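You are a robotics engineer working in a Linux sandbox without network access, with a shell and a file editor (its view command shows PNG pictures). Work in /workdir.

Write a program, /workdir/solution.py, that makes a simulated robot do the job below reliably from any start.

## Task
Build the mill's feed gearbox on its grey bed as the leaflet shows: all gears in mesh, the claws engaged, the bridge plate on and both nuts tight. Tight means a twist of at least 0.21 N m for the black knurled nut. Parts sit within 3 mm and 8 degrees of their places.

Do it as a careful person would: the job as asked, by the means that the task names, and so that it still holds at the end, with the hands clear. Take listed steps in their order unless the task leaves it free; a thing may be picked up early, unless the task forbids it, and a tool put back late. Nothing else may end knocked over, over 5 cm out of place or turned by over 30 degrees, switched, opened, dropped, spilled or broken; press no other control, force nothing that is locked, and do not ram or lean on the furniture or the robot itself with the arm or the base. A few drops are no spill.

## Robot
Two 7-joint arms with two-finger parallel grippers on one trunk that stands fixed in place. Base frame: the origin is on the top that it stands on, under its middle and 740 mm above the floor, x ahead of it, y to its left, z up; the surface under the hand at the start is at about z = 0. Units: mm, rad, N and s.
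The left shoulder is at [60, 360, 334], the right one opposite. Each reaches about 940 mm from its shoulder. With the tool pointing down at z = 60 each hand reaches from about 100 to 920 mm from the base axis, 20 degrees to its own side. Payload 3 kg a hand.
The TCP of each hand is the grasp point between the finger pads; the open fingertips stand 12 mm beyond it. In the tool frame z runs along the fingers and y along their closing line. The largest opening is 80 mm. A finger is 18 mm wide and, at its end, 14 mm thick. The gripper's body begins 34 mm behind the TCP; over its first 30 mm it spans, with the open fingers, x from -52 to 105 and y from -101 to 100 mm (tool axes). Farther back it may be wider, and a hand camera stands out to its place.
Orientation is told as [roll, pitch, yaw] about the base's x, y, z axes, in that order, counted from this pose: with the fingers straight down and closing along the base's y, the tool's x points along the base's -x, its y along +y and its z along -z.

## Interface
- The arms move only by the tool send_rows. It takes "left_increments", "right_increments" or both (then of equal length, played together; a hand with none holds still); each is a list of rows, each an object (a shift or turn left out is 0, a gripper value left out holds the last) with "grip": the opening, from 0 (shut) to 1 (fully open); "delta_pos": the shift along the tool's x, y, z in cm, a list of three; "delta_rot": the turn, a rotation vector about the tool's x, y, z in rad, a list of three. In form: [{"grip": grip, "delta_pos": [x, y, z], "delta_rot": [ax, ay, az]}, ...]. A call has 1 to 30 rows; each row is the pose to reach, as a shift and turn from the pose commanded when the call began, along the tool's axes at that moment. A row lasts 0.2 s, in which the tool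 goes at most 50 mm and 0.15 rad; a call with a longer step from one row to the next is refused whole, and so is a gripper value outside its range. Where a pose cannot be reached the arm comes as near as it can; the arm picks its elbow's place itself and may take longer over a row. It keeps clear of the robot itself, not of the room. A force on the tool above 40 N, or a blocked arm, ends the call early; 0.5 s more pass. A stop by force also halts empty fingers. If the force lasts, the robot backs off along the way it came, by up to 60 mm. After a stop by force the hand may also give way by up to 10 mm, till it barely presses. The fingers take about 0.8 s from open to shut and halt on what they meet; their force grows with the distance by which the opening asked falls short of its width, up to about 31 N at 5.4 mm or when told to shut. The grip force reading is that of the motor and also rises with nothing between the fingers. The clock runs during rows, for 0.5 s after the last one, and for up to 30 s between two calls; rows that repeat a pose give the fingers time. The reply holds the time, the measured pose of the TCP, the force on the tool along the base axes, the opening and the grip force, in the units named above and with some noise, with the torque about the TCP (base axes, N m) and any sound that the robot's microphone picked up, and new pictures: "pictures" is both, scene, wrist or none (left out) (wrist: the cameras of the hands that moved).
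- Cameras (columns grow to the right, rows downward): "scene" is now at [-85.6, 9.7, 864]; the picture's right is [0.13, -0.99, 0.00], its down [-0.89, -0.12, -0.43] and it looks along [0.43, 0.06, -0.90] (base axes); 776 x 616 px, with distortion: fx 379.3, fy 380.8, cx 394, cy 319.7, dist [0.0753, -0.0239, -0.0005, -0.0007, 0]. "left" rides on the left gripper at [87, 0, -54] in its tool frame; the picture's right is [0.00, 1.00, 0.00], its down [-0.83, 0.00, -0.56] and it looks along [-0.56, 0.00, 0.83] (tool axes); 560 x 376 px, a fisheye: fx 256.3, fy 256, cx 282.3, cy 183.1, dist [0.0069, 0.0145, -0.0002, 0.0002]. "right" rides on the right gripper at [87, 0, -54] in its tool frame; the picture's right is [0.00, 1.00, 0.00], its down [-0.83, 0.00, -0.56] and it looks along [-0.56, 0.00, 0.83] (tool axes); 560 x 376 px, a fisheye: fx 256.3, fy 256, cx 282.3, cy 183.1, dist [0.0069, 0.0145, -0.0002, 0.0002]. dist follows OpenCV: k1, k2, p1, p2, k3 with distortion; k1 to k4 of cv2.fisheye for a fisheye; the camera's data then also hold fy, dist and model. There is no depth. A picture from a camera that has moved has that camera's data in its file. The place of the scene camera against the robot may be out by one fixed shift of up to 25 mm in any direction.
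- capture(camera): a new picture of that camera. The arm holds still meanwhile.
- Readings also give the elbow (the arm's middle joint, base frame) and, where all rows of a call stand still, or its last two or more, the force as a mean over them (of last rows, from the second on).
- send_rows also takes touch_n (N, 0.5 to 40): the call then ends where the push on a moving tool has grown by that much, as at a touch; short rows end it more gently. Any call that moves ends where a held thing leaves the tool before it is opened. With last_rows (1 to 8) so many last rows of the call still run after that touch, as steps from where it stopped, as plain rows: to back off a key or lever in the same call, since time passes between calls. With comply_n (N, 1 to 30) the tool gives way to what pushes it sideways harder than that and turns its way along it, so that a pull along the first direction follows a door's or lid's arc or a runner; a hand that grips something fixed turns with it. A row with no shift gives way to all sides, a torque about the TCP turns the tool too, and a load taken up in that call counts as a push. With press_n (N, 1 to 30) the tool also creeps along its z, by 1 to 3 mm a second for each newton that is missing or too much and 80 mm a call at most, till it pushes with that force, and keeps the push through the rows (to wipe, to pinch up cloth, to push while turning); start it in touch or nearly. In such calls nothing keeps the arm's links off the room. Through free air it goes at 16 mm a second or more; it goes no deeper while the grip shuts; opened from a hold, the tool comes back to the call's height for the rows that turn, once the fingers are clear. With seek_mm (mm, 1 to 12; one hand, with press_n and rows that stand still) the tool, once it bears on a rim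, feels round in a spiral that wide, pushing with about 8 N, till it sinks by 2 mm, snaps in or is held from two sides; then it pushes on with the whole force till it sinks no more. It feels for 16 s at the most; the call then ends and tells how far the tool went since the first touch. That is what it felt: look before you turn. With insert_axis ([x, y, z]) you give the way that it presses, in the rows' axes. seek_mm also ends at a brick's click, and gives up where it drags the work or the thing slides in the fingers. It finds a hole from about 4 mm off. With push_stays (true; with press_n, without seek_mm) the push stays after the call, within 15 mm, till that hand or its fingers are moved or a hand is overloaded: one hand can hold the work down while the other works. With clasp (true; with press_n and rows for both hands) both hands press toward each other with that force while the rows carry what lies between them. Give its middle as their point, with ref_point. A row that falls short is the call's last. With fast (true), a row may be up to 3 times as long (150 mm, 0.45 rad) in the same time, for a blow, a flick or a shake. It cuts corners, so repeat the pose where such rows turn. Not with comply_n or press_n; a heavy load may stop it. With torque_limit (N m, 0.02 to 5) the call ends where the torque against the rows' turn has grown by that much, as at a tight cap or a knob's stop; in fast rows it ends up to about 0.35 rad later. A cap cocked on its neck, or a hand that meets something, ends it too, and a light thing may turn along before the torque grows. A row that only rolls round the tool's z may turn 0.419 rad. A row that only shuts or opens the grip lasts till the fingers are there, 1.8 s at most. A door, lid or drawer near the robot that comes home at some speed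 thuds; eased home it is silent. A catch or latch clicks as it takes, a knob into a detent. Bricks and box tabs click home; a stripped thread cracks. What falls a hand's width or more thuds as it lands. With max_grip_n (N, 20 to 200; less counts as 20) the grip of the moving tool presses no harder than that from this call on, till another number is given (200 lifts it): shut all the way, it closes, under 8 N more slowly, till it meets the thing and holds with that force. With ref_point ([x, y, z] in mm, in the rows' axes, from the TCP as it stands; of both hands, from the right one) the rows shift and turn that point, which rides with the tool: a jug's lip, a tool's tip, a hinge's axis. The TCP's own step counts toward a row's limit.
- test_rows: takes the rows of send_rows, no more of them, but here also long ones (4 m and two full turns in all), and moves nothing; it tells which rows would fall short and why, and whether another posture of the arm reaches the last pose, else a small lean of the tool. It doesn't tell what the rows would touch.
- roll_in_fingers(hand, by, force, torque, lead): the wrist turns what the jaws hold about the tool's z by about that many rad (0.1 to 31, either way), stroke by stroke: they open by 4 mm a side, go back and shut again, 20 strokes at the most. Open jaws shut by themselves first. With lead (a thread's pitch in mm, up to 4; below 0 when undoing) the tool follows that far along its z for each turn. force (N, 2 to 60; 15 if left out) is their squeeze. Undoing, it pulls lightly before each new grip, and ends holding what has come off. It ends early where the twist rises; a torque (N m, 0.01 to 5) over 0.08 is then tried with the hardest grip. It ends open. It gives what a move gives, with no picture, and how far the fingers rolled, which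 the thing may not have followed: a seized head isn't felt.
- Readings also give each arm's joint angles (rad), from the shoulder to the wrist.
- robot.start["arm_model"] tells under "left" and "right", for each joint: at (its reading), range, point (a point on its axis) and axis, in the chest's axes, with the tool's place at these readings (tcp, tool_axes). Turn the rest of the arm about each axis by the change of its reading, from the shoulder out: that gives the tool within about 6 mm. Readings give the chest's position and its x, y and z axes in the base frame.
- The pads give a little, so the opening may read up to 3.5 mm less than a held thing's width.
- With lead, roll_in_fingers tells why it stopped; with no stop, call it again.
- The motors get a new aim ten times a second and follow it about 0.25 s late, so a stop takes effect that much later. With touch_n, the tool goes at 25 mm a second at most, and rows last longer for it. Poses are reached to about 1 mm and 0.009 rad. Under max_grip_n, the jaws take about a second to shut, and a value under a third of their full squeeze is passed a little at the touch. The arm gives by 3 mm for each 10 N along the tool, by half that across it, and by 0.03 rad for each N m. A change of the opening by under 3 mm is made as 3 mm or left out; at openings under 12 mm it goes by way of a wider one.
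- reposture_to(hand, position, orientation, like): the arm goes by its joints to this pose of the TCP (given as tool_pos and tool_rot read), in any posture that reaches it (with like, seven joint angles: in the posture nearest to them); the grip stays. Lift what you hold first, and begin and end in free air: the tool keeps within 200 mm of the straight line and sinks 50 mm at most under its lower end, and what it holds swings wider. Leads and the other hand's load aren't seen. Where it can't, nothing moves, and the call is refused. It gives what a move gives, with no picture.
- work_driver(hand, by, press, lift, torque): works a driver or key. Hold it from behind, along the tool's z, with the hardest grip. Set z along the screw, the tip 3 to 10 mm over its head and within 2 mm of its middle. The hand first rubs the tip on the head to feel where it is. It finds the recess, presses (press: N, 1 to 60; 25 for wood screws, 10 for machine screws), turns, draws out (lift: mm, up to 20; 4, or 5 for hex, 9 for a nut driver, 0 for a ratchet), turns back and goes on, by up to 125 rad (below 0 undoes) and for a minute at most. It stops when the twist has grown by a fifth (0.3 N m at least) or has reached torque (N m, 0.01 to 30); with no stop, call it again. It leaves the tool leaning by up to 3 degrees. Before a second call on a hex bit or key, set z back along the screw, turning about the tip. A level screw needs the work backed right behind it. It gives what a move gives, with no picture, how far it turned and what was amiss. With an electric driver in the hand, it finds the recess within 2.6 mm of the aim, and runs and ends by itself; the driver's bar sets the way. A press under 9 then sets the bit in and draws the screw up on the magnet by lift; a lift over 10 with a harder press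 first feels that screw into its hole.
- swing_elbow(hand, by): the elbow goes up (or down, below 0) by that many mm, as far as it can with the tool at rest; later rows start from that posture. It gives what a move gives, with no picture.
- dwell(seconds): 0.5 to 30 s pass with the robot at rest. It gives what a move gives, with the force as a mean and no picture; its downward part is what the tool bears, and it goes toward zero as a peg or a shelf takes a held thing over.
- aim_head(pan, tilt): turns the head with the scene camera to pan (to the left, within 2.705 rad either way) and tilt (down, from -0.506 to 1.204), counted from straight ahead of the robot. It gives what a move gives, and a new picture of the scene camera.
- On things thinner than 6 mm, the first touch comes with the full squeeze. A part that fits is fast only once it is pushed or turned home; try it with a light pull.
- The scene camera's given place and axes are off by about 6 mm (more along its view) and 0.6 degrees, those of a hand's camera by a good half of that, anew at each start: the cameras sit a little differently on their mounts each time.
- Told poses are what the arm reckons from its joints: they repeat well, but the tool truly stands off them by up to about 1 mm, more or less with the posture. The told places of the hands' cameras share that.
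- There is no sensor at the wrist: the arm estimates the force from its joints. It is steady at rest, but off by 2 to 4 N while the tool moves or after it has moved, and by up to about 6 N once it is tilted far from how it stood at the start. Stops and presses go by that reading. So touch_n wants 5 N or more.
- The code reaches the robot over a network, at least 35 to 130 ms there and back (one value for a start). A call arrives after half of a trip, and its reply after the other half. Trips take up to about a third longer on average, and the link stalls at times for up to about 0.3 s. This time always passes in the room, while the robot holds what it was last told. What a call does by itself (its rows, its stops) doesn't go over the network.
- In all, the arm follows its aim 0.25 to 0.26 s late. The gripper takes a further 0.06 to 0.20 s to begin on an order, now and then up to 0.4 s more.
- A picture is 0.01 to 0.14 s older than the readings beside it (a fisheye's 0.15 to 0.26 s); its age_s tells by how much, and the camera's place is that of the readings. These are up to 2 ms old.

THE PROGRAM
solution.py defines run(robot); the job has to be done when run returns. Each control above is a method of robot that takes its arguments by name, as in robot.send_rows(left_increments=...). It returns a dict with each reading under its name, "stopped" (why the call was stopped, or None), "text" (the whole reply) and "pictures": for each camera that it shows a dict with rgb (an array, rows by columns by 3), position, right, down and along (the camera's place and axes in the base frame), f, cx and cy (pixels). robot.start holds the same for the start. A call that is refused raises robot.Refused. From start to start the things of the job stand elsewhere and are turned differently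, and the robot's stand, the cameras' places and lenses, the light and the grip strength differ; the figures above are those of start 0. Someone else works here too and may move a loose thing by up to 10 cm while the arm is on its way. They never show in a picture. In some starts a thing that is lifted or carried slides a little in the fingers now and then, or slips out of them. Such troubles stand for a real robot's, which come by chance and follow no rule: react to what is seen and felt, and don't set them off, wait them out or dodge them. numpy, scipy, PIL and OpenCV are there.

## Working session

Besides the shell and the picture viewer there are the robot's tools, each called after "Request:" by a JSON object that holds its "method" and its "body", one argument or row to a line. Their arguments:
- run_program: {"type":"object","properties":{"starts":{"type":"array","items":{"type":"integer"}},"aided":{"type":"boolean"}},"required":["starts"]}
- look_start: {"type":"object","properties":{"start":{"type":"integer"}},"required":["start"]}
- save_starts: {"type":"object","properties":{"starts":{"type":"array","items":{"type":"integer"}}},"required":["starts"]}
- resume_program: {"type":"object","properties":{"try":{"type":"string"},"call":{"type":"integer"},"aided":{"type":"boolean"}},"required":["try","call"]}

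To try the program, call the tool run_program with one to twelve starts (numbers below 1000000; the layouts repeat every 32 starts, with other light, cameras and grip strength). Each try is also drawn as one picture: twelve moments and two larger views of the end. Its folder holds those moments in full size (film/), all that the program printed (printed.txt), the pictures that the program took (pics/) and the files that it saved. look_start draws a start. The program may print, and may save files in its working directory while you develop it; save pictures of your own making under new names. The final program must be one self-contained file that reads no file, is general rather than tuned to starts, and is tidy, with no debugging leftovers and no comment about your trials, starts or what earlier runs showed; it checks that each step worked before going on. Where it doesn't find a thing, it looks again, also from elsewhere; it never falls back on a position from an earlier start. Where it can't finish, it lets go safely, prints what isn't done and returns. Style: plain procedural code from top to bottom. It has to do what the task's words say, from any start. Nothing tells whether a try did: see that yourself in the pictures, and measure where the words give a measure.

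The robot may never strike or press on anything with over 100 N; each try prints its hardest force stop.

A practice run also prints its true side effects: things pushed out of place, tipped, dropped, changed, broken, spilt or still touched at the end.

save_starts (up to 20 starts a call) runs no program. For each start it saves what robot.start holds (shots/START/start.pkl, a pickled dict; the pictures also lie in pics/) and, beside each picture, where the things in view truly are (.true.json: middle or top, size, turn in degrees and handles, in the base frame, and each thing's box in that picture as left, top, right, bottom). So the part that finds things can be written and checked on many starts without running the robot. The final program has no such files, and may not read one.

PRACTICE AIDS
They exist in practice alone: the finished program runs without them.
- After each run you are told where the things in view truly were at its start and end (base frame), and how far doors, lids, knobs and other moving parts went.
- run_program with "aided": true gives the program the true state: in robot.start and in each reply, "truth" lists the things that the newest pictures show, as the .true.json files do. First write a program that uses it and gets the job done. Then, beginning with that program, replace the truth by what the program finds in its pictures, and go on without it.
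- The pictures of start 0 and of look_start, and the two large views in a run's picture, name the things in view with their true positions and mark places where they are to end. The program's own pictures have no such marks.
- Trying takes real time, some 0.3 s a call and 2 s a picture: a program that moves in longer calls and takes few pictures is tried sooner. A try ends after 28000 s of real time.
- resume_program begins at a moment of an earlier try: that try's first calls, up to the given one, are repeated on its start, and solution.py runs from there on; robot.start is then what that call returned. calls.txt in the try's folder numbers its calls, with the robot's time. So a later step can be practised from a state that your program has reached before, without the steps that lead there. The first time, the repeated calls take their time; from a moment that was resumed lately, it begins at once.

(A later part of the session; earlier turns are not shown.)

Request:
{"method": "run_program", "body": {
  "starts": [216,217,218,219,220,221,222,223,224,225,226,227],
  "aided": false
}}

```text
start 216: the program ran to its end; ended at 283 s after 210 calls; force stops 0; side effects: none; picture: runs/067_start216/film.png
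truly, at the start (base frame, mm): steel axle middle [168.0, 249.0, 44.0], turned -106.0 degrees; flanged bush middle [178.0, -32.0, 24.0], turned 17.0 degrees; steel axle middle [157.0, 211.0, 44.0], turned -106.0 degrees; flanged bush middle [479.0, -44.0, 24.0], turned 46.0 degrees; steel axle middle [146.0, 173.0, 44.0], turned -106.0 degrees; flanged bush middle [271.0, 178.0, 24.0], turned 49.0 degrees; black gear middle [313.0, -338.0, 21.0], turned 87.0 degrees; steel gear middle [47.0, -201.0, 12.0], turned -67.0 degrees; brass gear middle [228.0, -269.0, 12.0], turned 68.0 degrees; short spacer middle [336.0, -142.0, 12.0], turned 111.0 degrees; cream gear middle [434.0, -237.0, 9.0], turned -169.0 degrees; blue pillar middle [152.0, 17.0, 24.0], turned -109.0 degrees; blue pillar middle [537.0, 249.0, 24.0], turned 25.0 degrees; bridge plate middle [399.0, 1.0, 5.0], turned -83.0 degrees; black knurled nut middle [260.0, 385.0, 9.0], turned 20.0 degrees; black knurled nut middle [425.0, 217.0, 9.0], turned -5.0 degrees
truly, at the end (base frame, mm): steel axle middle [160.0, 244.0, 47.0], turned -118.0 degrees; flanged bush middle [178.0, -32.0, 24.0], turned 17.0 degrees; steel axle middle [267.0, -42.0, 43.0], turned -109.0 degrees; flanged bush middle [479.0, -44.0, 24.0], turned 46.0 degrees; steel axle middle [267.0, 10.0, 43.0], turned -92.0 degrees; flanged bush middle [271.0, 178.0, 24.0], turned 49.0 degrees; black gear middle [313.0, -338.0, 21.0], turned 87.0 degrees; steel gear middle [47.0, -201.0, 12.0], turned -67.0 degrees; brass gear middle [228.0, -269.0, 12.0], turned 68.0 degrees; short spacer middle [336.0, -142.0, 12.0], turned 111.0 degrees; cream gear middle [434.0, -237.0, 9.0], turned -169.0 degrees; blue pillar middle [152.0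, 17.0, 24.0], turned -109.0 degrees; blue pillar middle [537.0, 249.0, 24.0], turned 25.0 degrees; bridge plate middle [399.0, 1.0, 5.0], turned -83.0 degrees; black knurled nut middle [260.0, 385.0, 9.0], turned 20.0 degrees; black knurled nut middle [425.0, 217.0, 9.0], turned -5.0 degrees
Stopped: no way to take the axle. Not done: axle, bush, bush, bush, black gear, steel gear, spacer, brass gear, cream gear, pillar, pillar, plate, nut, nut.

start 217: the program ran to its end; ended at 1546 s after 1017 calls; force stops 0; side effects: none; picture: runs/067_start217/film.png
truly, at the start (base frame, mm): steel axle middle [247.0, 237.0, 44.0], turned -96.0 degrees; flanged bush middle [169.0, 276.0, 24.0], turned 126.0 degrees; steel axle middle [243.0, 197.0, 44.0], turned -96.0 degrees; flanged bush middle [136.0, 59.0, 24.0], turned 11.0 degrees; steel axle middle [238.0, 157.0, 44.0], turned -96.0 degrees; flanged bush middle [505.0, 237.0, 24.0], turned -145.0 degrees; black gear middle [336.0, -366.0, 21.0], turned 93.0 degrees; steel gear middle [63.0, -108.0, 12.0], turned -7.0 degrees; brass gear middle [376.0, -153.0, 12.0], turned 106.0 degrees; short spacer middle [453.0, -353.0, 12.0], turned 19.0 degrees; cream gear middle [423.0, -273.0, 9.0], turned -148.0 degrees; blue pillar middle [227.0, 90.0, 24.0], turned 56.0 degrees; blue pillar middle [458.0, -50.0, 24.0], turned -45.0 degrees; bridge plate middle [349.0, 41.0, 5.0], turned -74.0 degrees; black knurled nut middle [466.0, -106.0, 9.0], turned -52.0 degrees; black knurled nut middle [307.0, -232.0, 9.0], turned 107.0 degrees
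truly, at the end (base frame, mm): steel axle middle [267.0, -95.0, 43.0], turned -157.0 degrees; steel axle middle [267.0, -42.0, 43.0], turned -101.0 degrees; steel axle middle [267.0, 10.0, 43.0], turned -110.0 degrees; black gear middle [267.0, 10.0, 45.0], turned 91.0 degrees; steel gear middle [267.0, -42.0, 36.0], turned 64.0 degrees; brass gear middle [267.0, -42.0, 54.0], turned -158.0 degrees; cream gear middle [267.0, -95.0, 56.0], turned -118.0 degrees; blue pillar middle [267.0, -158.0, 44.0], turned 27.0 degrees; blue pillar middle [267.0, 58.0, 44.0], turned -60.0 degrees; bridge plate middle [267.0, -50.0, 72.0], turned -90.0 degrees; black knurled nut middle [267.0, 57.0, 86.0], turned 7.0 degrees; black knurled nut middle [267.0, -157.0, 86.0], turned -90.0 degrees; axle stand middle [242.0, 196.0, 10.0], turned -96.0 degrees; gearbox leaflet middle [637.0, -36.0, 133.0], turned -90.0 degrees
The gearbox is built.

start 218: the program ran to its end; ended at 3098 s after 1849 calls; force stops 0; side effects: none; picture: runs/067_start218/film.png
truly, at the start (base frame, mm): steel axle middle [247.0, 435.0, 44.0], turned -103.0 degrees; flanged bush middle [109.0, 143.0, 24.0], turned 128.0 degrees; steel axle middle [239.0, 396.0, 44.0], turned -103.0 degrees; flanged bush middle [414.0, 269.0, 24.0], turned 75.0 degrees; steel axle middle [230.0, 357.0, 44.0], turned -103.0 degrees; flanged bush middle [343.0, 268.0, 24.0], turned -98.0 degrees; black gear middle [140.0, -191.0, 21.0], turned -140.0 degrees; steel gear middle [281.0, -60.0, 12.0], turned -173.0 degrees; brass gear middle [289.0, -154.0, 12.0], turned 27.0 degrees; short spacer middle [476.0, 88.0, 12.0], turned -48.0 degrees; cream gear middle [391.0, -124.0, 9.0],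 turned -119.0 degrees; blue pillar middle [456.0, 396.0, 24.0], turned 180.0 degrees; blue pillar middle [459.0, 328.0, 24.0], turned 29.0 degrees; bridge plate middle [387.0, 62.0, 5.0], turned -102.0 degrees; black knurled nut middle [165.0, 313.0, 9.0], turned -99.0 degrees; black knurled nut middle [178.0, 8.0, 9.0], turned 9.0 degrees
truly, at the end (base frame, mm): steel axle middle [267.0, 210.0, 43.0], turned 147.0 degrees; flanged bush middle [267.0, 210.0, 44.0], turned 83.0 degrees; steel axle middle [267.0, 158.0, 43.0], turned 146.0 degrees; flanged bush middle [267.0, 105.0, 44.0], turned -49.0 degrees; steel axle middle [267.0, 105.0, 43.0], turned -55.0 degrees; flanged bush middle [267.0, 158.0, 44.0], turned 141.0 degrees; black gear middle [268.0, 211.0, 45.0], turned 168.0 degrees; steel gear middle [267.0, 158.0, 36.0], turned 166.0 degrees; brass gear middle [268.0, 158.0, 54.0], turned 27.0 degrees; cream gear middle [267.0, 105.0, 56.0], turned -108.0 degrees; blue pillar middle [267.0, 42.0, 44.0], turned 135.0 degrees; blue pillar middle [267.0, 258.0, 44.0], turned -1.0 degrees; bridge plate middle [267.0, 150.0, 72.0], turned -90.0 degrees; black knurled nut middle [267.0, 42.0, 86.0], turned -156.0 degrees; black knurled nut middle [267.0, 257.0, 86.0], turned 98.0 degrees; axle stand middle [238.0, 396.0, 10.0], turned -102.0 degrees
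The gearbox is built.

start 219: the program ran to its end; ended at 1656 s after 1050 calls; force stops 0; side effects: none; picture: runs/067_start219/film.png
truly, at the start (base frame, mm): steel axle middle [136.0, 56.0, 44.0], turned -77.0 degrees; flanged bush middle [194.0, -165.0, 24.0], turned -71.0 degrees; steel axle middle [144.0, 17.0, 44.0], turned -77.0 degrees; flanged bush middle [455.0, 149.0, 24.0], turned 81.0 degrees; steel axle middle [153.0, -22.0, 44.0], turned -77.0 degrees; flanged bush middle [214.0, 184.0, 24.0], turned 79.0 degrees; black gear middle [377.0, -465.0, 21.0], turned 156.0 degrees; steel gear middle [472.0, 30.0, 12.0], turned -175.0 degrees; brass gear middle [177.0, -330.0, 12.0], turned -107.0 degrees; short spacer middle [269.0, -281.0, 12.0], turned -22.0 degrees; cream gear middle [461.0, -357.0, 9.0], turned 174.0 degrees; blue pillar middle [217.0, 62.0, 24.0], turned -161.0 degrees; blue pillar middle [377.0, 258.0, 24.0], turned 69.0 degrees; bridge plate middle [362.0, -102.0, 5.0], turned 92.0 degrees; black knurled nut middle [181.0, 255.0, 9.0], turned -63.0 degrees; black knurled nut middle [305.0, 145.0, 9.0], turned -87.0 degrees
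truly, at the end (base frame, mm): steel axle middle [267.0, -145.0, 43.0], turned -15.0 degrees; steel axle middle [267.0, -40.0, 43.0], turned -138.0 degrees; steel axle middle [267.0, -92.0, 43.0], turned -48.0 degrees; black gear middle [267.0, -40.0, 45.0], turned 141.0 degrees; steel gear middle [267.0, -92.0, 36.0], turned 155.0 degrees; brass gear middle [267.0, -92.0, 54.0], turned 38.0 degrees; cream gear middle [267.0, -144.0, 56.0], turned -141.0 degrees; blue pillar middle [267.0, -208.0, 44.0], turned -176.0 degrees; blue pillar middle [267.0, 7.0, 44.0], turned 39.0 degrees; bridge plate middle [267.0, -100.0, 72.0], turned -90.0 degrees; black knurled nut middle [267.0, -208.0, 86.0], turned 97.0 degrees; black knurled nut middle [267.0, 7.0, 86.0], turned -75.0 degrees; axle stand middle [144.0, 18.0, 10.0], turned -77.0 degrees; gearbox leaflet middle [634.0, -57.0, 133.0], turned -91.0 degrees; black collar middle [242.0, -640.0, 6.0], turned -90.0 degrees
The gearbox is built.

start 220: the program ran to its end; ended at 3318 s after 2474 calls; force stops 10, the hardest at 40 N; side effects: none; picture: runs/067_start220/film.png
truly, at the start (base frame, mm): flanged bush middle [326.0, 168.0, 24.0], turned 57.0 degrees; steel gear middle [91.0, -227.0, 12.0], turned 151.0 degrees; brass gear middle [316.0, -320.0, 12.0], turned -79.0 degrees; short spacer middle [474.0, -373.0, 12.0], turned -118.0 degrees; cream gear middle [419.0, -216.0, 9.0], turned 41.0 degrees; blue pillar middle [444.0, 136.0, 24.0], turned -126.0 degrees; blue pillar middle [460.0, 34.0, 24.0], turned 40.0 degrees; bridge plate middle [335.0, -81.0, 5.0], turned -91.0 degrees; black knurled nut middle [408.0, 49.0, 9.0], turned 176.0 degrees; black knurled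 nut middle [394.0, -349.0, 9.0], turned 28.0 degrees; gearbox leaflet middle [618.0, -9.0, 133.0], turned -94.0 degrees
truly, at the end (base frame, mm): flanged bush middle [267.0, -43.0, 44.0], turned 55.0 degrees; flanged bush middle [267.0, -95.0, 44.0], turned -109.0 degrees; black gear middle [267.0, 9.0, 45.0], turned 152.0 degrees; steel gear middle [91.0, -227.0, 12.0], turned 151.0 degrees; brass gear middle [316.0, -320.0, 12.0], turned -79.0 degrees; short spacer middle [474.0, -373.0, 12.0], turned -118.0 degrees; cream gear middle [419.0, -216.0, 9.0], turned 41.0 degrees; bridge plate middle [339.0, 257.0, 5.0], turned -180.0 degrees; black knurled nut middle [394.0, -349.0, 9.0], turned 28.0 degrees; red handwheel middle [402.0, -540.0, 34.0], turned -90.0 degrees; graduated dial middle [252.0, -504.0, 10.0], turned -90.0 degrees; black collar middle [242.0, -590.0, 6.0], turned -90.0 degrees; brass washer middle [402.0, -680.0, 3.0], turned -90.0 degrees; locating pin stand middle [257.0, 870.0, 10.0], turned -90.0 degrees; handwheel leaflet middle [631.0, -730.0, 133.0], turned -90.0 degrees; bored steel block middle [257.0, 1025.0, 18.0], turned 5.0 degrees
Stopped: the steel gear could not be set in. Not done: steel gear, spacer, brass gear, cream gear, pillar, pillar, plate, nut, nut.

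start 221: the program ran to its end; ended at 1587 s after 1078 calls; force stops 0; side effects: none; picture: runs/067_start221/film.png
truly, at the start (base frame, mm): steel axle middle [358.0, 115.0, 44.0], turned -93.0 degrees; flanged bush middle [150.0, -5.0, 24.0], turned -62.0 degrees; steel axle middle [356.0, 75.0, 44.0], turned -93.0 degrees; flanged bush middle [236.0, 265.0, 24.0], turned 107.0 degrees; steel axle middle [354.0, 35.0, 44.0], turned -93.0 degrees; flanged bush middle [195.0, -57.0, 24.0], turned -145.0 degrees; black gear middle [544.0, -307.0, 21.0], turned 18.0 degrees; steel gear middle [368.0, -243.0, 12.0], turned 47.0 degrees; brass gear middle [362.0, -94.0, 12.0], turned 24.0 degrees; short spacer middle [175.0, -112.0, 12.0], turned -96.0 degrees; cream gear middle [303.0, -365.0, 9.0], turned 120.0 degrees; blue pillar middle [139.0, 245.0, 24.0], turned 57.0 degrees; blue pillar middle [239.0, 123.0, 24.0], turned 20.0 degrees; bridge plate middle [446.0, 22.0, 5.0], turned 85.0 degrees; black knurled nut middle [505.0, 211.0, 9.0], turned -147.0 degrees; black knurled nut middle [142.0, -194.0, 9.0], turned -98.0 degrees
truly, at the end (base frame, mm): steel axle middle [267.0, 10.0, 43.0], turned -107.0 degrees; steel axle middle [267.0, -43.0, 43.0], turned -122.0 degrees; steel axle middle [267.0, -95.0, 43.0], turned -139.0 degrees; black gear middle [267.0, 10.0, 45.0], turned 50.0 degrees; steel gear middle [267.0, -42.0, 36.0], turned 122.0 degrees; brass gear middle [267.0, -42.0, 54.0], turned 22.0 degrees; cream gear middle [266.0, -95.0, 56.0], turned -161.0 degrees; blue pillar middle [267.0, -157.0, 44.0], turned 177.0 degrees; blue pillar middle [267.0, 58.0, 44.0], turned 51.0 degrees; bridge plate middle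 [267.0, -50.0, 72.0], turned -90.0 degrees; black knurled nut middle [267.0, 58.0, 86.0], turned -170.0 degrees; black knurled nut middle [267.0, -157.0, 86.0], turned -43.0 degrees; axle stand middle [356.0, 75.0, 10.0], turned -93.0 degrees; gearbox leaflet middle [631.0, -50.0, 133.0], turned -90.0 degrees
The gearbox is built.

start 222: the program ran to its end; ended at 1896 s after 1357 calls; force stops 3, the hardest at 112 N; side effects: none; picture: runs/067_start222/film.png
truly, at the start (base frame, mm): steel axle middle [254.0, 228.0, 44.0], turned -89.0 degrees; flanged bush middle [314.0, 249.0, 24.0], turned 131.0 degrees; steel axle middle [255.0, 188.0, 44.0], turned -89.0 degrees; flanged bush middle [323.0, -107.0, 24.0], turned -91.0 degrees; steel axle middle [256.0, 148.0, 44.0], turned -89.0 degrees; flanged bush middle [189.0, -125.0, 24.0], turned -66.0 degrees; black gear middle [127.0, -29.0, 21.0], turned 59.0 degrees; steel gear middle [456.0, -274.0, 12.0], turned 175.0 degrees; brass gear middle [363.0, -398.0, 12.0], turned -173.0 degrees; short spacer middle [64.0, -201.0, 12.0], turned 87.0 degrees; cream gear middle [532.0, -384.0, 9.0], turned 93.0 degrees; blue pillar middle [239.0, 73.0, 24.0], turned -2.0 degrees; blue pillar middle [394.0, 253.0, 24.0], turned 53.0 degrees; bridge plate middle [433.0, -15.0, 5.0], turned -118.0 degrees; black knurled nut middle [327.0, 101.0, 9.0], turned -68.0 degrees; black knurled nut middle [293.0, -452.0, 9.0], turned -27.0 degrees
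truly, at the end (base frame, mm): steel axle middle [267.0, -145.0, 43.0], turned -79.0 degrees; steel axle middle [267.0, -92.0, 43.0], turned -124.0 degrees; steel axle middle [267.0, -40.0, 43.0], turned -101.0 degrees; black gear middle [267.0, -39.0, 45.0], turned 31.0 degrees; steel gear middle [267.0, -92.0, 36.0], turned 30.0 degrees; brass gear middle [268.0, -92.0, 54.0], turned 169.0 degrees; cream gear middle [268.0, -144.0, 56.0], turned 111.0 degrees; blue pillar middle [267.0, -208.0, 44.0], turned -2.0 degrees; blue pillar middle [267.0, 7.0, 44.0], turned 24.0 degrees; bridge plate middle [267.0, -100.0, 72.0], turned -90.0 degrees; black knurled nut middle [267.0, 8.0, 86.0], turned -55.0 degrees; black knurled nut middle [267.0, -207.0, 86.0], turned 57.0 degrees; gearbox leaflet middle [635.0, -41.0, 133.0], turned -92.0 degrees; black collar middle [242.0, -640.0, 6.0], turned -90.0 degrees
The gearbox is built.

start 223: the program ran to its end; ended at 1691 s after 1113 calls; force stops 0; side effects: none; picture: runs/067_start223/film.png
truly, at the start (base frame, mm): steel axle middle [290.0, 416.0, 44.0], turned -76.0 degrees; flanged bush middle [405.0, 319.0, 24.0], turned 15.0 degrees; steel axle middle [300.0, 377.0, 44.0], turned -76.0 degrees; flanged bush middle [108.0, 206.0, 24.0], turned -103.0 degrees; steel axle middle [310.0, 339.0, 44.0], turned -76.0 degrees; flanged bush middle [193.0, 266.0, 24.0], turned -25.0 degrees; black gear middle [175.0, 181.0, 21.0], turned 29.0 degrees; steel gear middle [349.0, -158.0, 12.0], turned 30.0 degrees; brass gear middle [95.0, -41.0, 12.0], turned 175.0 degrees; short spacer middle [367.0, -26.0, 12.0], turned -167.0 degrees; cream gear middle [458.0, -39.0, 9.0], turned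 -88.0 degrees; blue pillar middle [462.0, 348.0, 24.0], turned 113.0 degrees; blue pillar middle [484.0, 101.0, 24.0], turned -28.0 degrees; bridge plate middle [386.0, 145.0, 5.0], turned -91.0 degrees; black knurled nut middle [327.0, 252.0, 9.0], turned -177.0 degrees; black knurled nut middle [158.0, 110.0, 9.0], turned 164.0 degrees
truly, at the end (base frame, mm): steel axle middle [267.0, 105.0, 43.0], turned -137.0 degrees; steel axle middle [267.0, 158.0, 43.0], turned -101.0 degrees; steel axle middle [267.0, 210.0, 43.0], turned -76.0 degrees; black gear middle [267.0, 211.0, 45.0], turned 150.0 degrees; steel gear middle [266.0, 158.0, 36.0], turned 97.0 degrees; brass gear middle [266.0, 158.0, 54.0], turned 84.0 degrees; cream gear middle [268.0, 105.0, 56.0], turned -14.0 degrees; blue pillar middle [267.0, 258.0, 44.0], turned 46.0 degrees; bridge plate middle [267.0, 151.0, 72.0], turned -90.0 degrees; black knurled nut middle [267.0, 43.0, 86.0], turned -134.0 degrees; black knurled nut middle [267.0, 258.0, 86.0], turned -77.0 degrees; handwheel leaflet middle [631.0, -530.0, 133.0], turned -90.0 degrees; brass washer middle [402.0, -480.0, 3.0], turned -90.0 degrees; graduated dial middle [252.0, -300.0, 10.0], turned -90.0 degrees; red handwheel middle [402.0, -340.0, 34.0], turned -90.0 degrees; gearbox leaflet middle [625.0, 115.0, 133.0], turned -91.0 degrees
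The gearbox is built.

start 224: the program ran to its end; ended at 1675 s after 1040 calls; force stops 0; side effects: none; picture: runs/067_start224/film.png
truly, at the start (base frame, mm): steel axle middle [319.0, 351.0, 44.0], turned -88.0 degrees; flanged bush middle [502.0, 222.0, 24.0], turned -8.0 degrees; steel axle middle [321.0, 311.0, 44.0], turned -88.0 degrees; steel axle middle [322.0, 271.0, 44.0], turned -88.0 degrees; black gear middle [432.0, -227.0, 21.0], turned -122.0 degrees; steel gear middle [469.0, 13.0, 12.0], turned -164.0 degrees; brass gear middle [215.0, -275.0, 12.0], turned 147.0 degrees; short spacer middle [241.0, -96.0, 12.0], turned 103.0 degrees; cream gear middle [357.0, -55.0, 9.0], turned 50.0 degrees; blue pillar middle [417.0, 114.0, 24.0], turned -20.0 degrees; blue pillar middle [375.0, 176.0, 24.0], turned -37.0 degrees; bridge plate middle [503.0, -209.0, 5.0], turned 91.0 degrees; black knurled nut middle [372.0, -221.0, 9.0], turned 86.0 degrees; black knurled nut middle [339.0, -324.0, 9.0], turned -27.0 degrees; gearbox leaflet middle [631.0, 50.0, 133.0], turned -90.0 degrees; axle stand middle [321.0, 311.0, 10.0], turned -88.0 degrees
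truly, at the end (base frame, mm): steel axle middle [267.0, 5.0, 43.0], turned -102.0 degrees; steel axle middle [267.0, 57.0, 43.0], turned -88.0 degrees; steel axle middle [267.0, 110.0, 43.0], turned -88.0 degrees; black gear middle [268.0, 111.0, 45.0], turned -41.0 degrees; steel gear middle [267.0, 57.0, 36.0], turned 76.0 degrees; brass gear middle [267.0, 58.0, 54.0], turned 75.0 degrees; cream gear middle [267.0, 6.0, 56.0], turned -25.0 degrees; blue pillar middle [267.0, 158.0, 44.0], turned -5.0 degrees; blue pillar middle [267.0, -58.0, 44.0], turned 8.0 degrees; bridge plate middle [267.0, 50.0, 72.0], turned -90.0 degrees; black knurled nut middle [267.0, 158.0, 86.0], turned 133.0 degrees; black knurled nut middle [267.0, -57.0, 86.0], turned 24.0 degrees; gearbox leaflet middle [631.0, 50.0, 133.0], turned -90.0 degrees; graduated dial middle [252.0, -400.0, 10.0], turned -90.0 degrees
The gearbox is built.

start 225: the program ran to its end; ended at 1618 s after 1006 calls; force stops 0; side effects: none; picture: runs/067_start225/film.png
truly, at the start (base frame, mm): steel axle middle [168.0, 245.0, 44.0], turned -91.0 degrees; flanged bush middle [425.0, 330.0, 24.0], turned -86.0 degrees; steel axle middle [168.0, 205.0, 44.0], turned -91.0 degrees; flanged bush middle [184.0, -18.0, 24.0], turned 21.0 degrees; steel axle middle [167.0, 165.0, 44.0], turned -91.0 degrees; flanged bush middle [359.0, 268.0, 24.0], turned -124.0 degrees; black gear middle [455.0, 34.0, 21.0], turned -45.0 degrees; steel gear middle [404.0, -373.0, 12.0], turned 1.0 degrees; brass gear middle [110.0, -229.0, 12.0], turned -170.0 degrees; short spacer middle [220.0, -228.0, 12.0], turned -126.0 degrees; cream gear middle [473.0, -262.0, 9.0], turned -100.0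 degrees; blue pillar middle [434.0, -51.0, 24.0], turned 43.0 degrees; blue pillar middle [253.0, 154.0, 24.0], turned 173.0 degrees; bridge plate middle [354.0, -166.0, 5.0], turned -85.0 degrees; black knurled nut middle [179.0, 65.0, 9.0], turned 70.0 degrees; black knurled nut middle [453.0, 154.0, 9.0], turned -61.0 degrees
truly, at the end (base frame, mm): steel axle middle [267.0, -95.0, 43.0], turned -15.0 degrees; steel axle middle [267.0, -42.0, 43.0], turned -79.0 degrees; steel axle middle [267.0, 10.0, 43.0], turned -91.0 degrees; black gear middle [267.0, 10.0, 45.0], turned -123.0 degrees; steel gear middle [267.0, -42.0, 36.0], turned -164.0 degrees; brass gear middle [267.0, -42.0, 54.0], turned -58.0 degrees; cream gear middle [267.0, -95.0, 56.0], turned -56.0 degrees; blue pillar middle [267.0, 57.0, 44.0], turned 58.0 degrees; blue pillar middle [267.0, -158.0, 44.0], turned 128.0 degrees; bridge plate middle [267.0, -50.0, 72.0], turned -90.0 degrees; black knurled nut middle [267.0, -158.0, 86.0], turned -6.0 degrees; black knurled nut middle [267.0, 57.0, 86.0], turned -77.0 degrees; gearbox leaflet middle [631.0, -50.0, 133.0], turned -90.0 degrees; axle stand middle [168.0, 203.0, 10.0], turned -91.0 degrees
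The gearbox is built.

start 226: the program ran to its end; ended at 1824 s after 1135 calls; force stops 0; side effects: none; picture: runs/067_start226/film.png
truly, at the start (base frame, mm): steel axle middle [354.0, 318.0, 44.0], turned -92.0 degrees; flanged bush middle [440.0, 203.0, 24.0], turned 65.0 degrees; steel axle middle [353.0, 278.0, 44.0], turned -92.0 degrees; flanged bush middle [499.0, 366.0, 24.0], turned -110.0 degrees; steel axle middle [351.0, 238.0, 44.0], turned -92.0 degrees; flanged bush middle [85.0, 93.0, 24.0], turned -113.0 degrees; black gear middle [206.0, -276.0, 21.0], turned 156.0 degrees; steel gear middle [43.0, -199.0, 12.0], turned 62.0 degrees; brass gear middle [317.0, -244.0, 12.0], turned 35.0 degrees; short spacer middle [382.0, -329.0, 12.0], turned -17.0 degrees; cream gear middle [118.0, 24.0, 9.0], turned 95.0 degrees; blue pillar middle [519.0, 263.0, 24.0], turned 81.0 degrees; blue pillar middle [231.0, 358.0, 24.0], turned 17.0 degrees; bridge plate middle [419.0, -54.0, 5.0], turned -73.0 degrees; black knurled nut middle [330.0, 8.0, 9.0], turned 102.0 degrees; black knurled nut middle [406.0, -250.0, 9.0], turned 153.0 degrees
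truly, at the end (base frame, mm): steel axle middle [267.0, -45.0, 43.0], turned -97.0 degrees; flanged bush middle [267.0, 60.0, 44.0], turned 21.0 degrees; steel axle middle [267.0, 8.0, 43.0], turned -79.0 degrees; flanged bush middle [267.0, 8.0, 44.0], turned 170.0 degrees; steel axle middle [267.0, 60.0, 43.0], turned -105.0 degrees; flanged bush middle [267.0, -45.0, 44.0], turned 142.0 degrees; black gear middle [267.0, 61.0, 45.0], turned 43.0 degrees; steel gear middle [267.0, 8.0, 36.0], turned 49.0 degrees; brass gear middle [267.0, 8.0, 54.0], turned 67.0 degrees; short spacer middle [267.0, -45.0, 36.0], turned 117.0 degrees; cream gear middle [267.0, -45.0, 56.0], turned 21.0 degrees; blue pillar middle [267.0, 108.0, 44.0], turned 111.0 degrees; blue pillar middle [267.0, -107.0, 44.0], turned -72.0 degrees; bridge plate middle [267.0, 0.0, 72.0], turned -90.0 degrees; black knurled nut middle [267.0, -107.0, 86.0], turned -138.0 degrees; black knurled nut middle [267.0, 108.0, 86.0], turned -140.0 degrees
The gearbox is built.

start 227: the program ran to its end; ended at 1763 s after 1178 calls; force stops 1, the hardest at 40 N; side effects: none; picture: runs/067_start227/film.png
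truly, at the start (base frame, mm): steel axle middle [277.0, 227.0, 44.0], turned -53.0 degrees; flanged bush middle [445.0, 179.0, 24.0], turned -19.0 degrees; steel axle middle [301.0, 195.0, 44.0], turned -53.0 degrees; flanged bush middle [526.0, 245.0, 24.0], turned 19.0 degrees; steel axle middle [325.0, 163.0, 44.0], turned -53.0 degrees; flanged bush middle [340.0, 352.0, 24.0], turned 47.0 degrees; black gear middle [349.0, -218.0, 21.0], turned 168.0 degrees; steel gear middle [166.0, 33.0, 12.0], turned 47.0 degrees; brass gear middle [393.0, -290.0, 12.0], turned 123.0 degrees; short spacer middle [338.0, -20.0, 12.0], turned -56.0 degrees; cream gear middle [121.0, -145.0, 9.0], turned -121.0 degrees; blue pillar middle [445.0, -192.0, 24.0], turned 85.0 degrees; bridge plate middle [397.0, -26.0, 5.0], turned -85.0 degrees; black knurled nut middle [338.0, -139.0, 9.0], turned 84.0 degrees; black knurled nut middle [344.0, -432.0, 9.0], turned 108.0 degrees; gearbox leaflet middle [625.0, -104.0, 133.0], turned -95.0 degrees
truly, at the end (base frame, mm): steel axle middle [267.0, -95.0, 43.0], turned 12.0 degrees; steel axle middle [267.0, -42.0, 43.0], turned -101.0 degrees; steel axle middle [267.0, 10.0, 43.0], turned -98.0 degrees; flanged bush middle [267.0, -95.0, 44.0], turned 5.0 degrees; black gear middle [267.0, 10.0, 45.0], turned 151.0 degrees; steel gear middle [268.0, -42.0, 36.0], turned 61.0 degrees; brass gear middle [267.0, -42.0, 54.0], turned -179.0 degrees; short spacer middle [267.0, -95.0, 36.0], turned -152.0 degrees; cream gear middle [267.0, -95.0, 56.0], turned -76.0 degrees; bridge plate middle [267.0, -50.0, 72.0], turned -90.0 degrees; black knurled nut middle [267.0, 58.0, 86.0], turned -56.0 degrees; black knurled nut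 middle [267.0, -157.0, 86.0], turned 51.0 degrees; axle stand middle [299.0, 194.0, 10.0], turned -53.0 degrees; locating pin stand middle [257.0, 870.0, 10.0], turned -90.0 degrees; bridge clamp middle [237.0, 715.0, 10.0], turned -85.0 degrees; bored steel block middle [257.0, 1025.0, 18.0], turned 5.0 degrees
The gearbox is built.
```

```bash
cd /workdir; cut -c1-220 runs/067_start216/log.txt | grep -v "refused" | tail -60
```

```text
bed 0.6883866190910339 [267. -51.   0.] 1.5707963267948966
mount left 22 [-2.78 -0.71  3.91] [-8.04  4.32  5.88] [267.21 -41.94] 1.5729 px [0.13 0.34 0.45]
studs left [7.922690838575363, 2.8392089490080252]
mount right 24 [ 0.59 -1.47 -3.41] [0.5  7.18 5.91] [266.98 -42.37] 1.5701 px [0.11 0.36 0.66]
studs right [8.283032819628716, 3.331056199967861]
stock stand [158.   210.06   0.  ] 0.70 err -1.0
stock plate [398.     2.06   0.  ] 0.85 err -1.0
stock cream gear [ 434.   -235.94    0.  ] 0.71 err -1.0
stock steel gear [  50.   -199.94    0.  ] 0.48 err -1.0
stock brass gear [ 228.   -267.94    0.  ] 0.35 err -1.0
stock bush [178.   -31.94   0.  ] 0.61 err -1.0
stock bush [272.   178.06   0.  ] 0.58 err -1.0
stock bush [478.   -43.94   0.  ] 0.58 err -1.0
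stock pillar [536.   250.06   0.  ] 0.74 err -1.0
stock pillar [152.    16.06   0.  ] 0.63 err -1.0
stock spacer [ 336.   -141.94    0.  ] 0.80 err -1.0
stock black gear [ 314.   -337.94    0.  ] 0.50 err -1.0
stock nut [424.   216.06   0.  ] 0.70 err -1.0
stock nut [260.   386.06   0.  ] 0.66 err -1.0
SAVE survey t 134.8
('axle', 52.5, 5.0) right (0.0, 0.0, 0.0, 24.0, 0, 0.0, 0.0) [147.3  171.51   6.  ] lean 0.00 cost 1.3 True t 134.8
   fit axle [145.8  172.91   6.  ] moved [-1.5  1.4  0. ] 0.00 score 0.75 truth -1.0
   grip right width 9.3 [ 0.4  -0.21  0.  ]
   down [-0.22  0.34  5.1 ] stopped in row 15  [0.3, -0.8, 2.5]
   felt [0.28 0.15 5.2 ] stopped in row 4 ( [0.5, 1.4, 2.7]
   FELT axle tilt 0.0 0.2 likely 0.1
SAVE step1 t 190.8
('axle', 0.0, 5.0) right (0.0, 0.0, 0.0, 24.0, 0, 0.0, 0.0) [158.   210.06   6.  ] lean 0.00 cost 1.7 True t 190.8
   fit axle [156.4  210.46   6.  ] moved [-1.6  0.4  0. ] 0.00 score 0.69 truth -1.0
   grip right width 9.3 [ 0.2  -0.16  0.2 ]
   down [-0.15  0.39  4.8 ] stopped in row 15  [2.5, 2.0, 1.6]
   felt [-0.53 -0.74  5.4 ] stopped in row 4 ( [-0.2, 0.4, 1.6]
   FELT axle tilt 0.0 0.4 likely -0.2
SAVE step2 t 232.9
('axle', -52.5, 5.0) right (-0.35, 0.0, 0.0, 24.0, 22, 0.0, 0.0) [168.7 248.6   6. ] lean 0.00 cost 4.5 True t 232.9
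   fit axle [167.2 248.4   6. ] moved [-1.5 -0.2  0. ] 0.00 score 0.47 truth -1.0
   grip right width 9.3 [-0.4   0.2   0.14]
   STOP send_rows stopped in row 3 (right hand): the held thing left the tool; the commanded pose is now the measured one [array([167.3, 247.8, 165.2]), array([145.3, 852.4, 379.9])]
DROPPED axle [167.59 247.54  99.7 ] 250.8 stopped in row 3 (right hand): the held thing left the tool; the commanded pose is now the measured one
      try lean 0.00 yaw 0.00 floor 0 [121.49 195.64  38.  ] filled 0.03 [0.35 0.27] [ 0.03 -0.02] spread 13.6 => -0.17
      try lean 1.57 yaw 2.36 floor 0 [195.39 213.54   5.  ] filled 0.06 [0.39 0.43] [0.07 0.1 ] spread 9.7 => -0.05
      try lean 0.00 yaw 0.00 floor 20 [147.39 239.04  58.  ] filled 0.10 [0.41 0.45] [0.07 0.1 ] spread 3.9 => 0.14
      try lean 1.57 yaw 3.93 floor 20 [147.89 214.84  25.  ] filled 0.07 [0.55 0.38] [0.24 0.06] spread 7.7 => 0.05
   CANDIDATE axle [167.59 247.54   0.  ] 0.14 [147.39 239.04  58.  ] lean 0.00 yaw 0.00 truly []
   CANDIDATE axle [167.59 247.54   0.  ] 0.45 [159.91 243.1   43.39] lean 0.18 yaw 3.67 truly []
   CANDIDATE axle [167.59 247.54   0.  ] 0.99 [160.1  243.6   46.85] lean 0.28 yaw -2.62 truly []
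```

```bash
cd /workdir; grep -n -B14 -A14 "STOP.*limit" runs/067_start222/log.txt | grep -v refused | cut -c1-260 | head -120
```

```text
199-   down [-0.07 -0.25 46.9 ] stopped in row 3 ( [1.9, -0.2, 0.4]
200-   down [ 0.15  0.06 46.7 ] stopped in row 3 ( [0.1, -0.1, 0.2]
201-   down [-0.22  0.04 41.9 ] stopped in row 5 ( [1.1, -0.2, 1.0]
202-   felt [ 0.41 -0.04 41.9 ] stopped in row 4 ( [0.3, -0.5, 0.0]
203-   FELT brass gear tilt 0.0 -0.1 likely -0.1
204-SAVE step10 t 871.6
205-('cream gear', -52.5, 47.0) right (0.0, 0.0, 0.0, 41.0, 0, 0.0, 0.0) [ 532.   -384.69    0.  ] lean 0.00 cost 5.0 True t 871.6
206-   fit cream gear [ 531.2  -383.89    0.  ] moved [-0.8  0.8  0. ] 0.00 score 0.63 truth -1.0
207-      try lean 0.00 yaw 0.00 floor 0 [ 531.2  -383.89    9.5 ] filled 0.77 [0.63] [0.37] spread 0.0 => 1.14
208-      try lean 1.57 yaw 1.57 floor 0 [ 523.8  -397.49   34.5 ] filled 0.41 [0.33] [0.02] spread 0.0 => 0.38
209-      try lean 3.14 yaw 0.00 floor 0 [ 531.1  -384.19    9.5 ] filled 0.73 [0.56] [0.22] spread 0.0 => 0.83
210-      try lean 1.57 yaw 6.81 floor 0 [ 521.2  -396.79   34.5 ] filled 0.56 [0.31] [0.01] spread 0.0 => 0.51
211-   grip right width 26.9 [ 0.1  -0.11  0.3 ]
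212-   down [-0.08 -0.12 54.3 ] stopped in row 4 ( [0.6, -0.4, 1.3]
213:   STOP send_rows stopped in row 5 (right hand): the force on the tool passed its limit at 112 N (the readings are from after the stop); the commanded pose is now the m [array([ 267. , -144.6,   70.3]), array([144.7, 852.5, 380.1])]
214-   SEEK [ 267.6  -144.89   45.01] 903.9 stopped in row 5 (right hand): the force on the tool passed its limit at 112 N (the readings are from after the stop); the commanded pose is now the measured one
215:   STOP send_rows stopped in row 1 (right hand): the force on the tool passed its limit at 107 N (the readings are from after the stop); the commanded pose is now the m [array([ 268.2, -143.8,   69.4]), array([144.7, 852.5, 380. ])]
216:   STOP send_rows stopped in row 1 (right hand): the force on the tool passed its limit at 47 N (the readings are from after the stop); the commanded pose is now the me [array([ 268.5, -144.1,   69.2]), array([144.7, 852.5, 380. ])]
217-   down [ 0.8   0.74 43.9 ] stopped in row 1 ( [-2.3, -2.1, 9.1]
218-   felt [-0.3   0.43 47.  ] stopped in row 3 ( [1.4, 0.6, -0.2]
219-   FELT cream gear tilt 0.0 0.0 likely -3.1
220-SAVE step11 t 924.2
221-('pillar', 100.0, 20.0) left (0.0, 0.0, 0.0, 34.0, 0, 0.0, 0.0) [394.   251.31   0.  ] lean 0.00 cost 2.0 True t 924.2
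222-   fit pillar [394.4  253.91   0.  ] moved [0.4 2.6 0. ] 0.00 score 0.71 truth -1.0
223-      try lean 0.00 yaw 0.00 floor 0 [394.4  253.91  24.  ] filled 0.74 [0.71] [0.43] spread 0.0 => 1.17
224-      try lean 1.57 yaw 1.83 floor 0 [398.7  244.51  10.  ] filled 0.55 [0.36] [0.07] spread 0.0 => 0.56
225-   grip left width 20.4 [ 0.1   0.09 -0.4 ]
226-   down [-0.23  0.51 20.  ]  [0.6, 5.6, 4.7]
227-   felt [-0.28  0.56 19.9 ] stopped in row 4 ( [0.1, 0.6, 0.5]
228-   FELT pillar tilt 0.0 -0.1 likely -0.0
229-SAVE step12 t 980.3
230-('pillar', -115.0, 20.0) left (0.0, 0.0, 0.0, 34.0, 0, 0.0, 0.0) [238.    73.31   0.  ] lean 0.00 cost 2.9 True t 980.3
```

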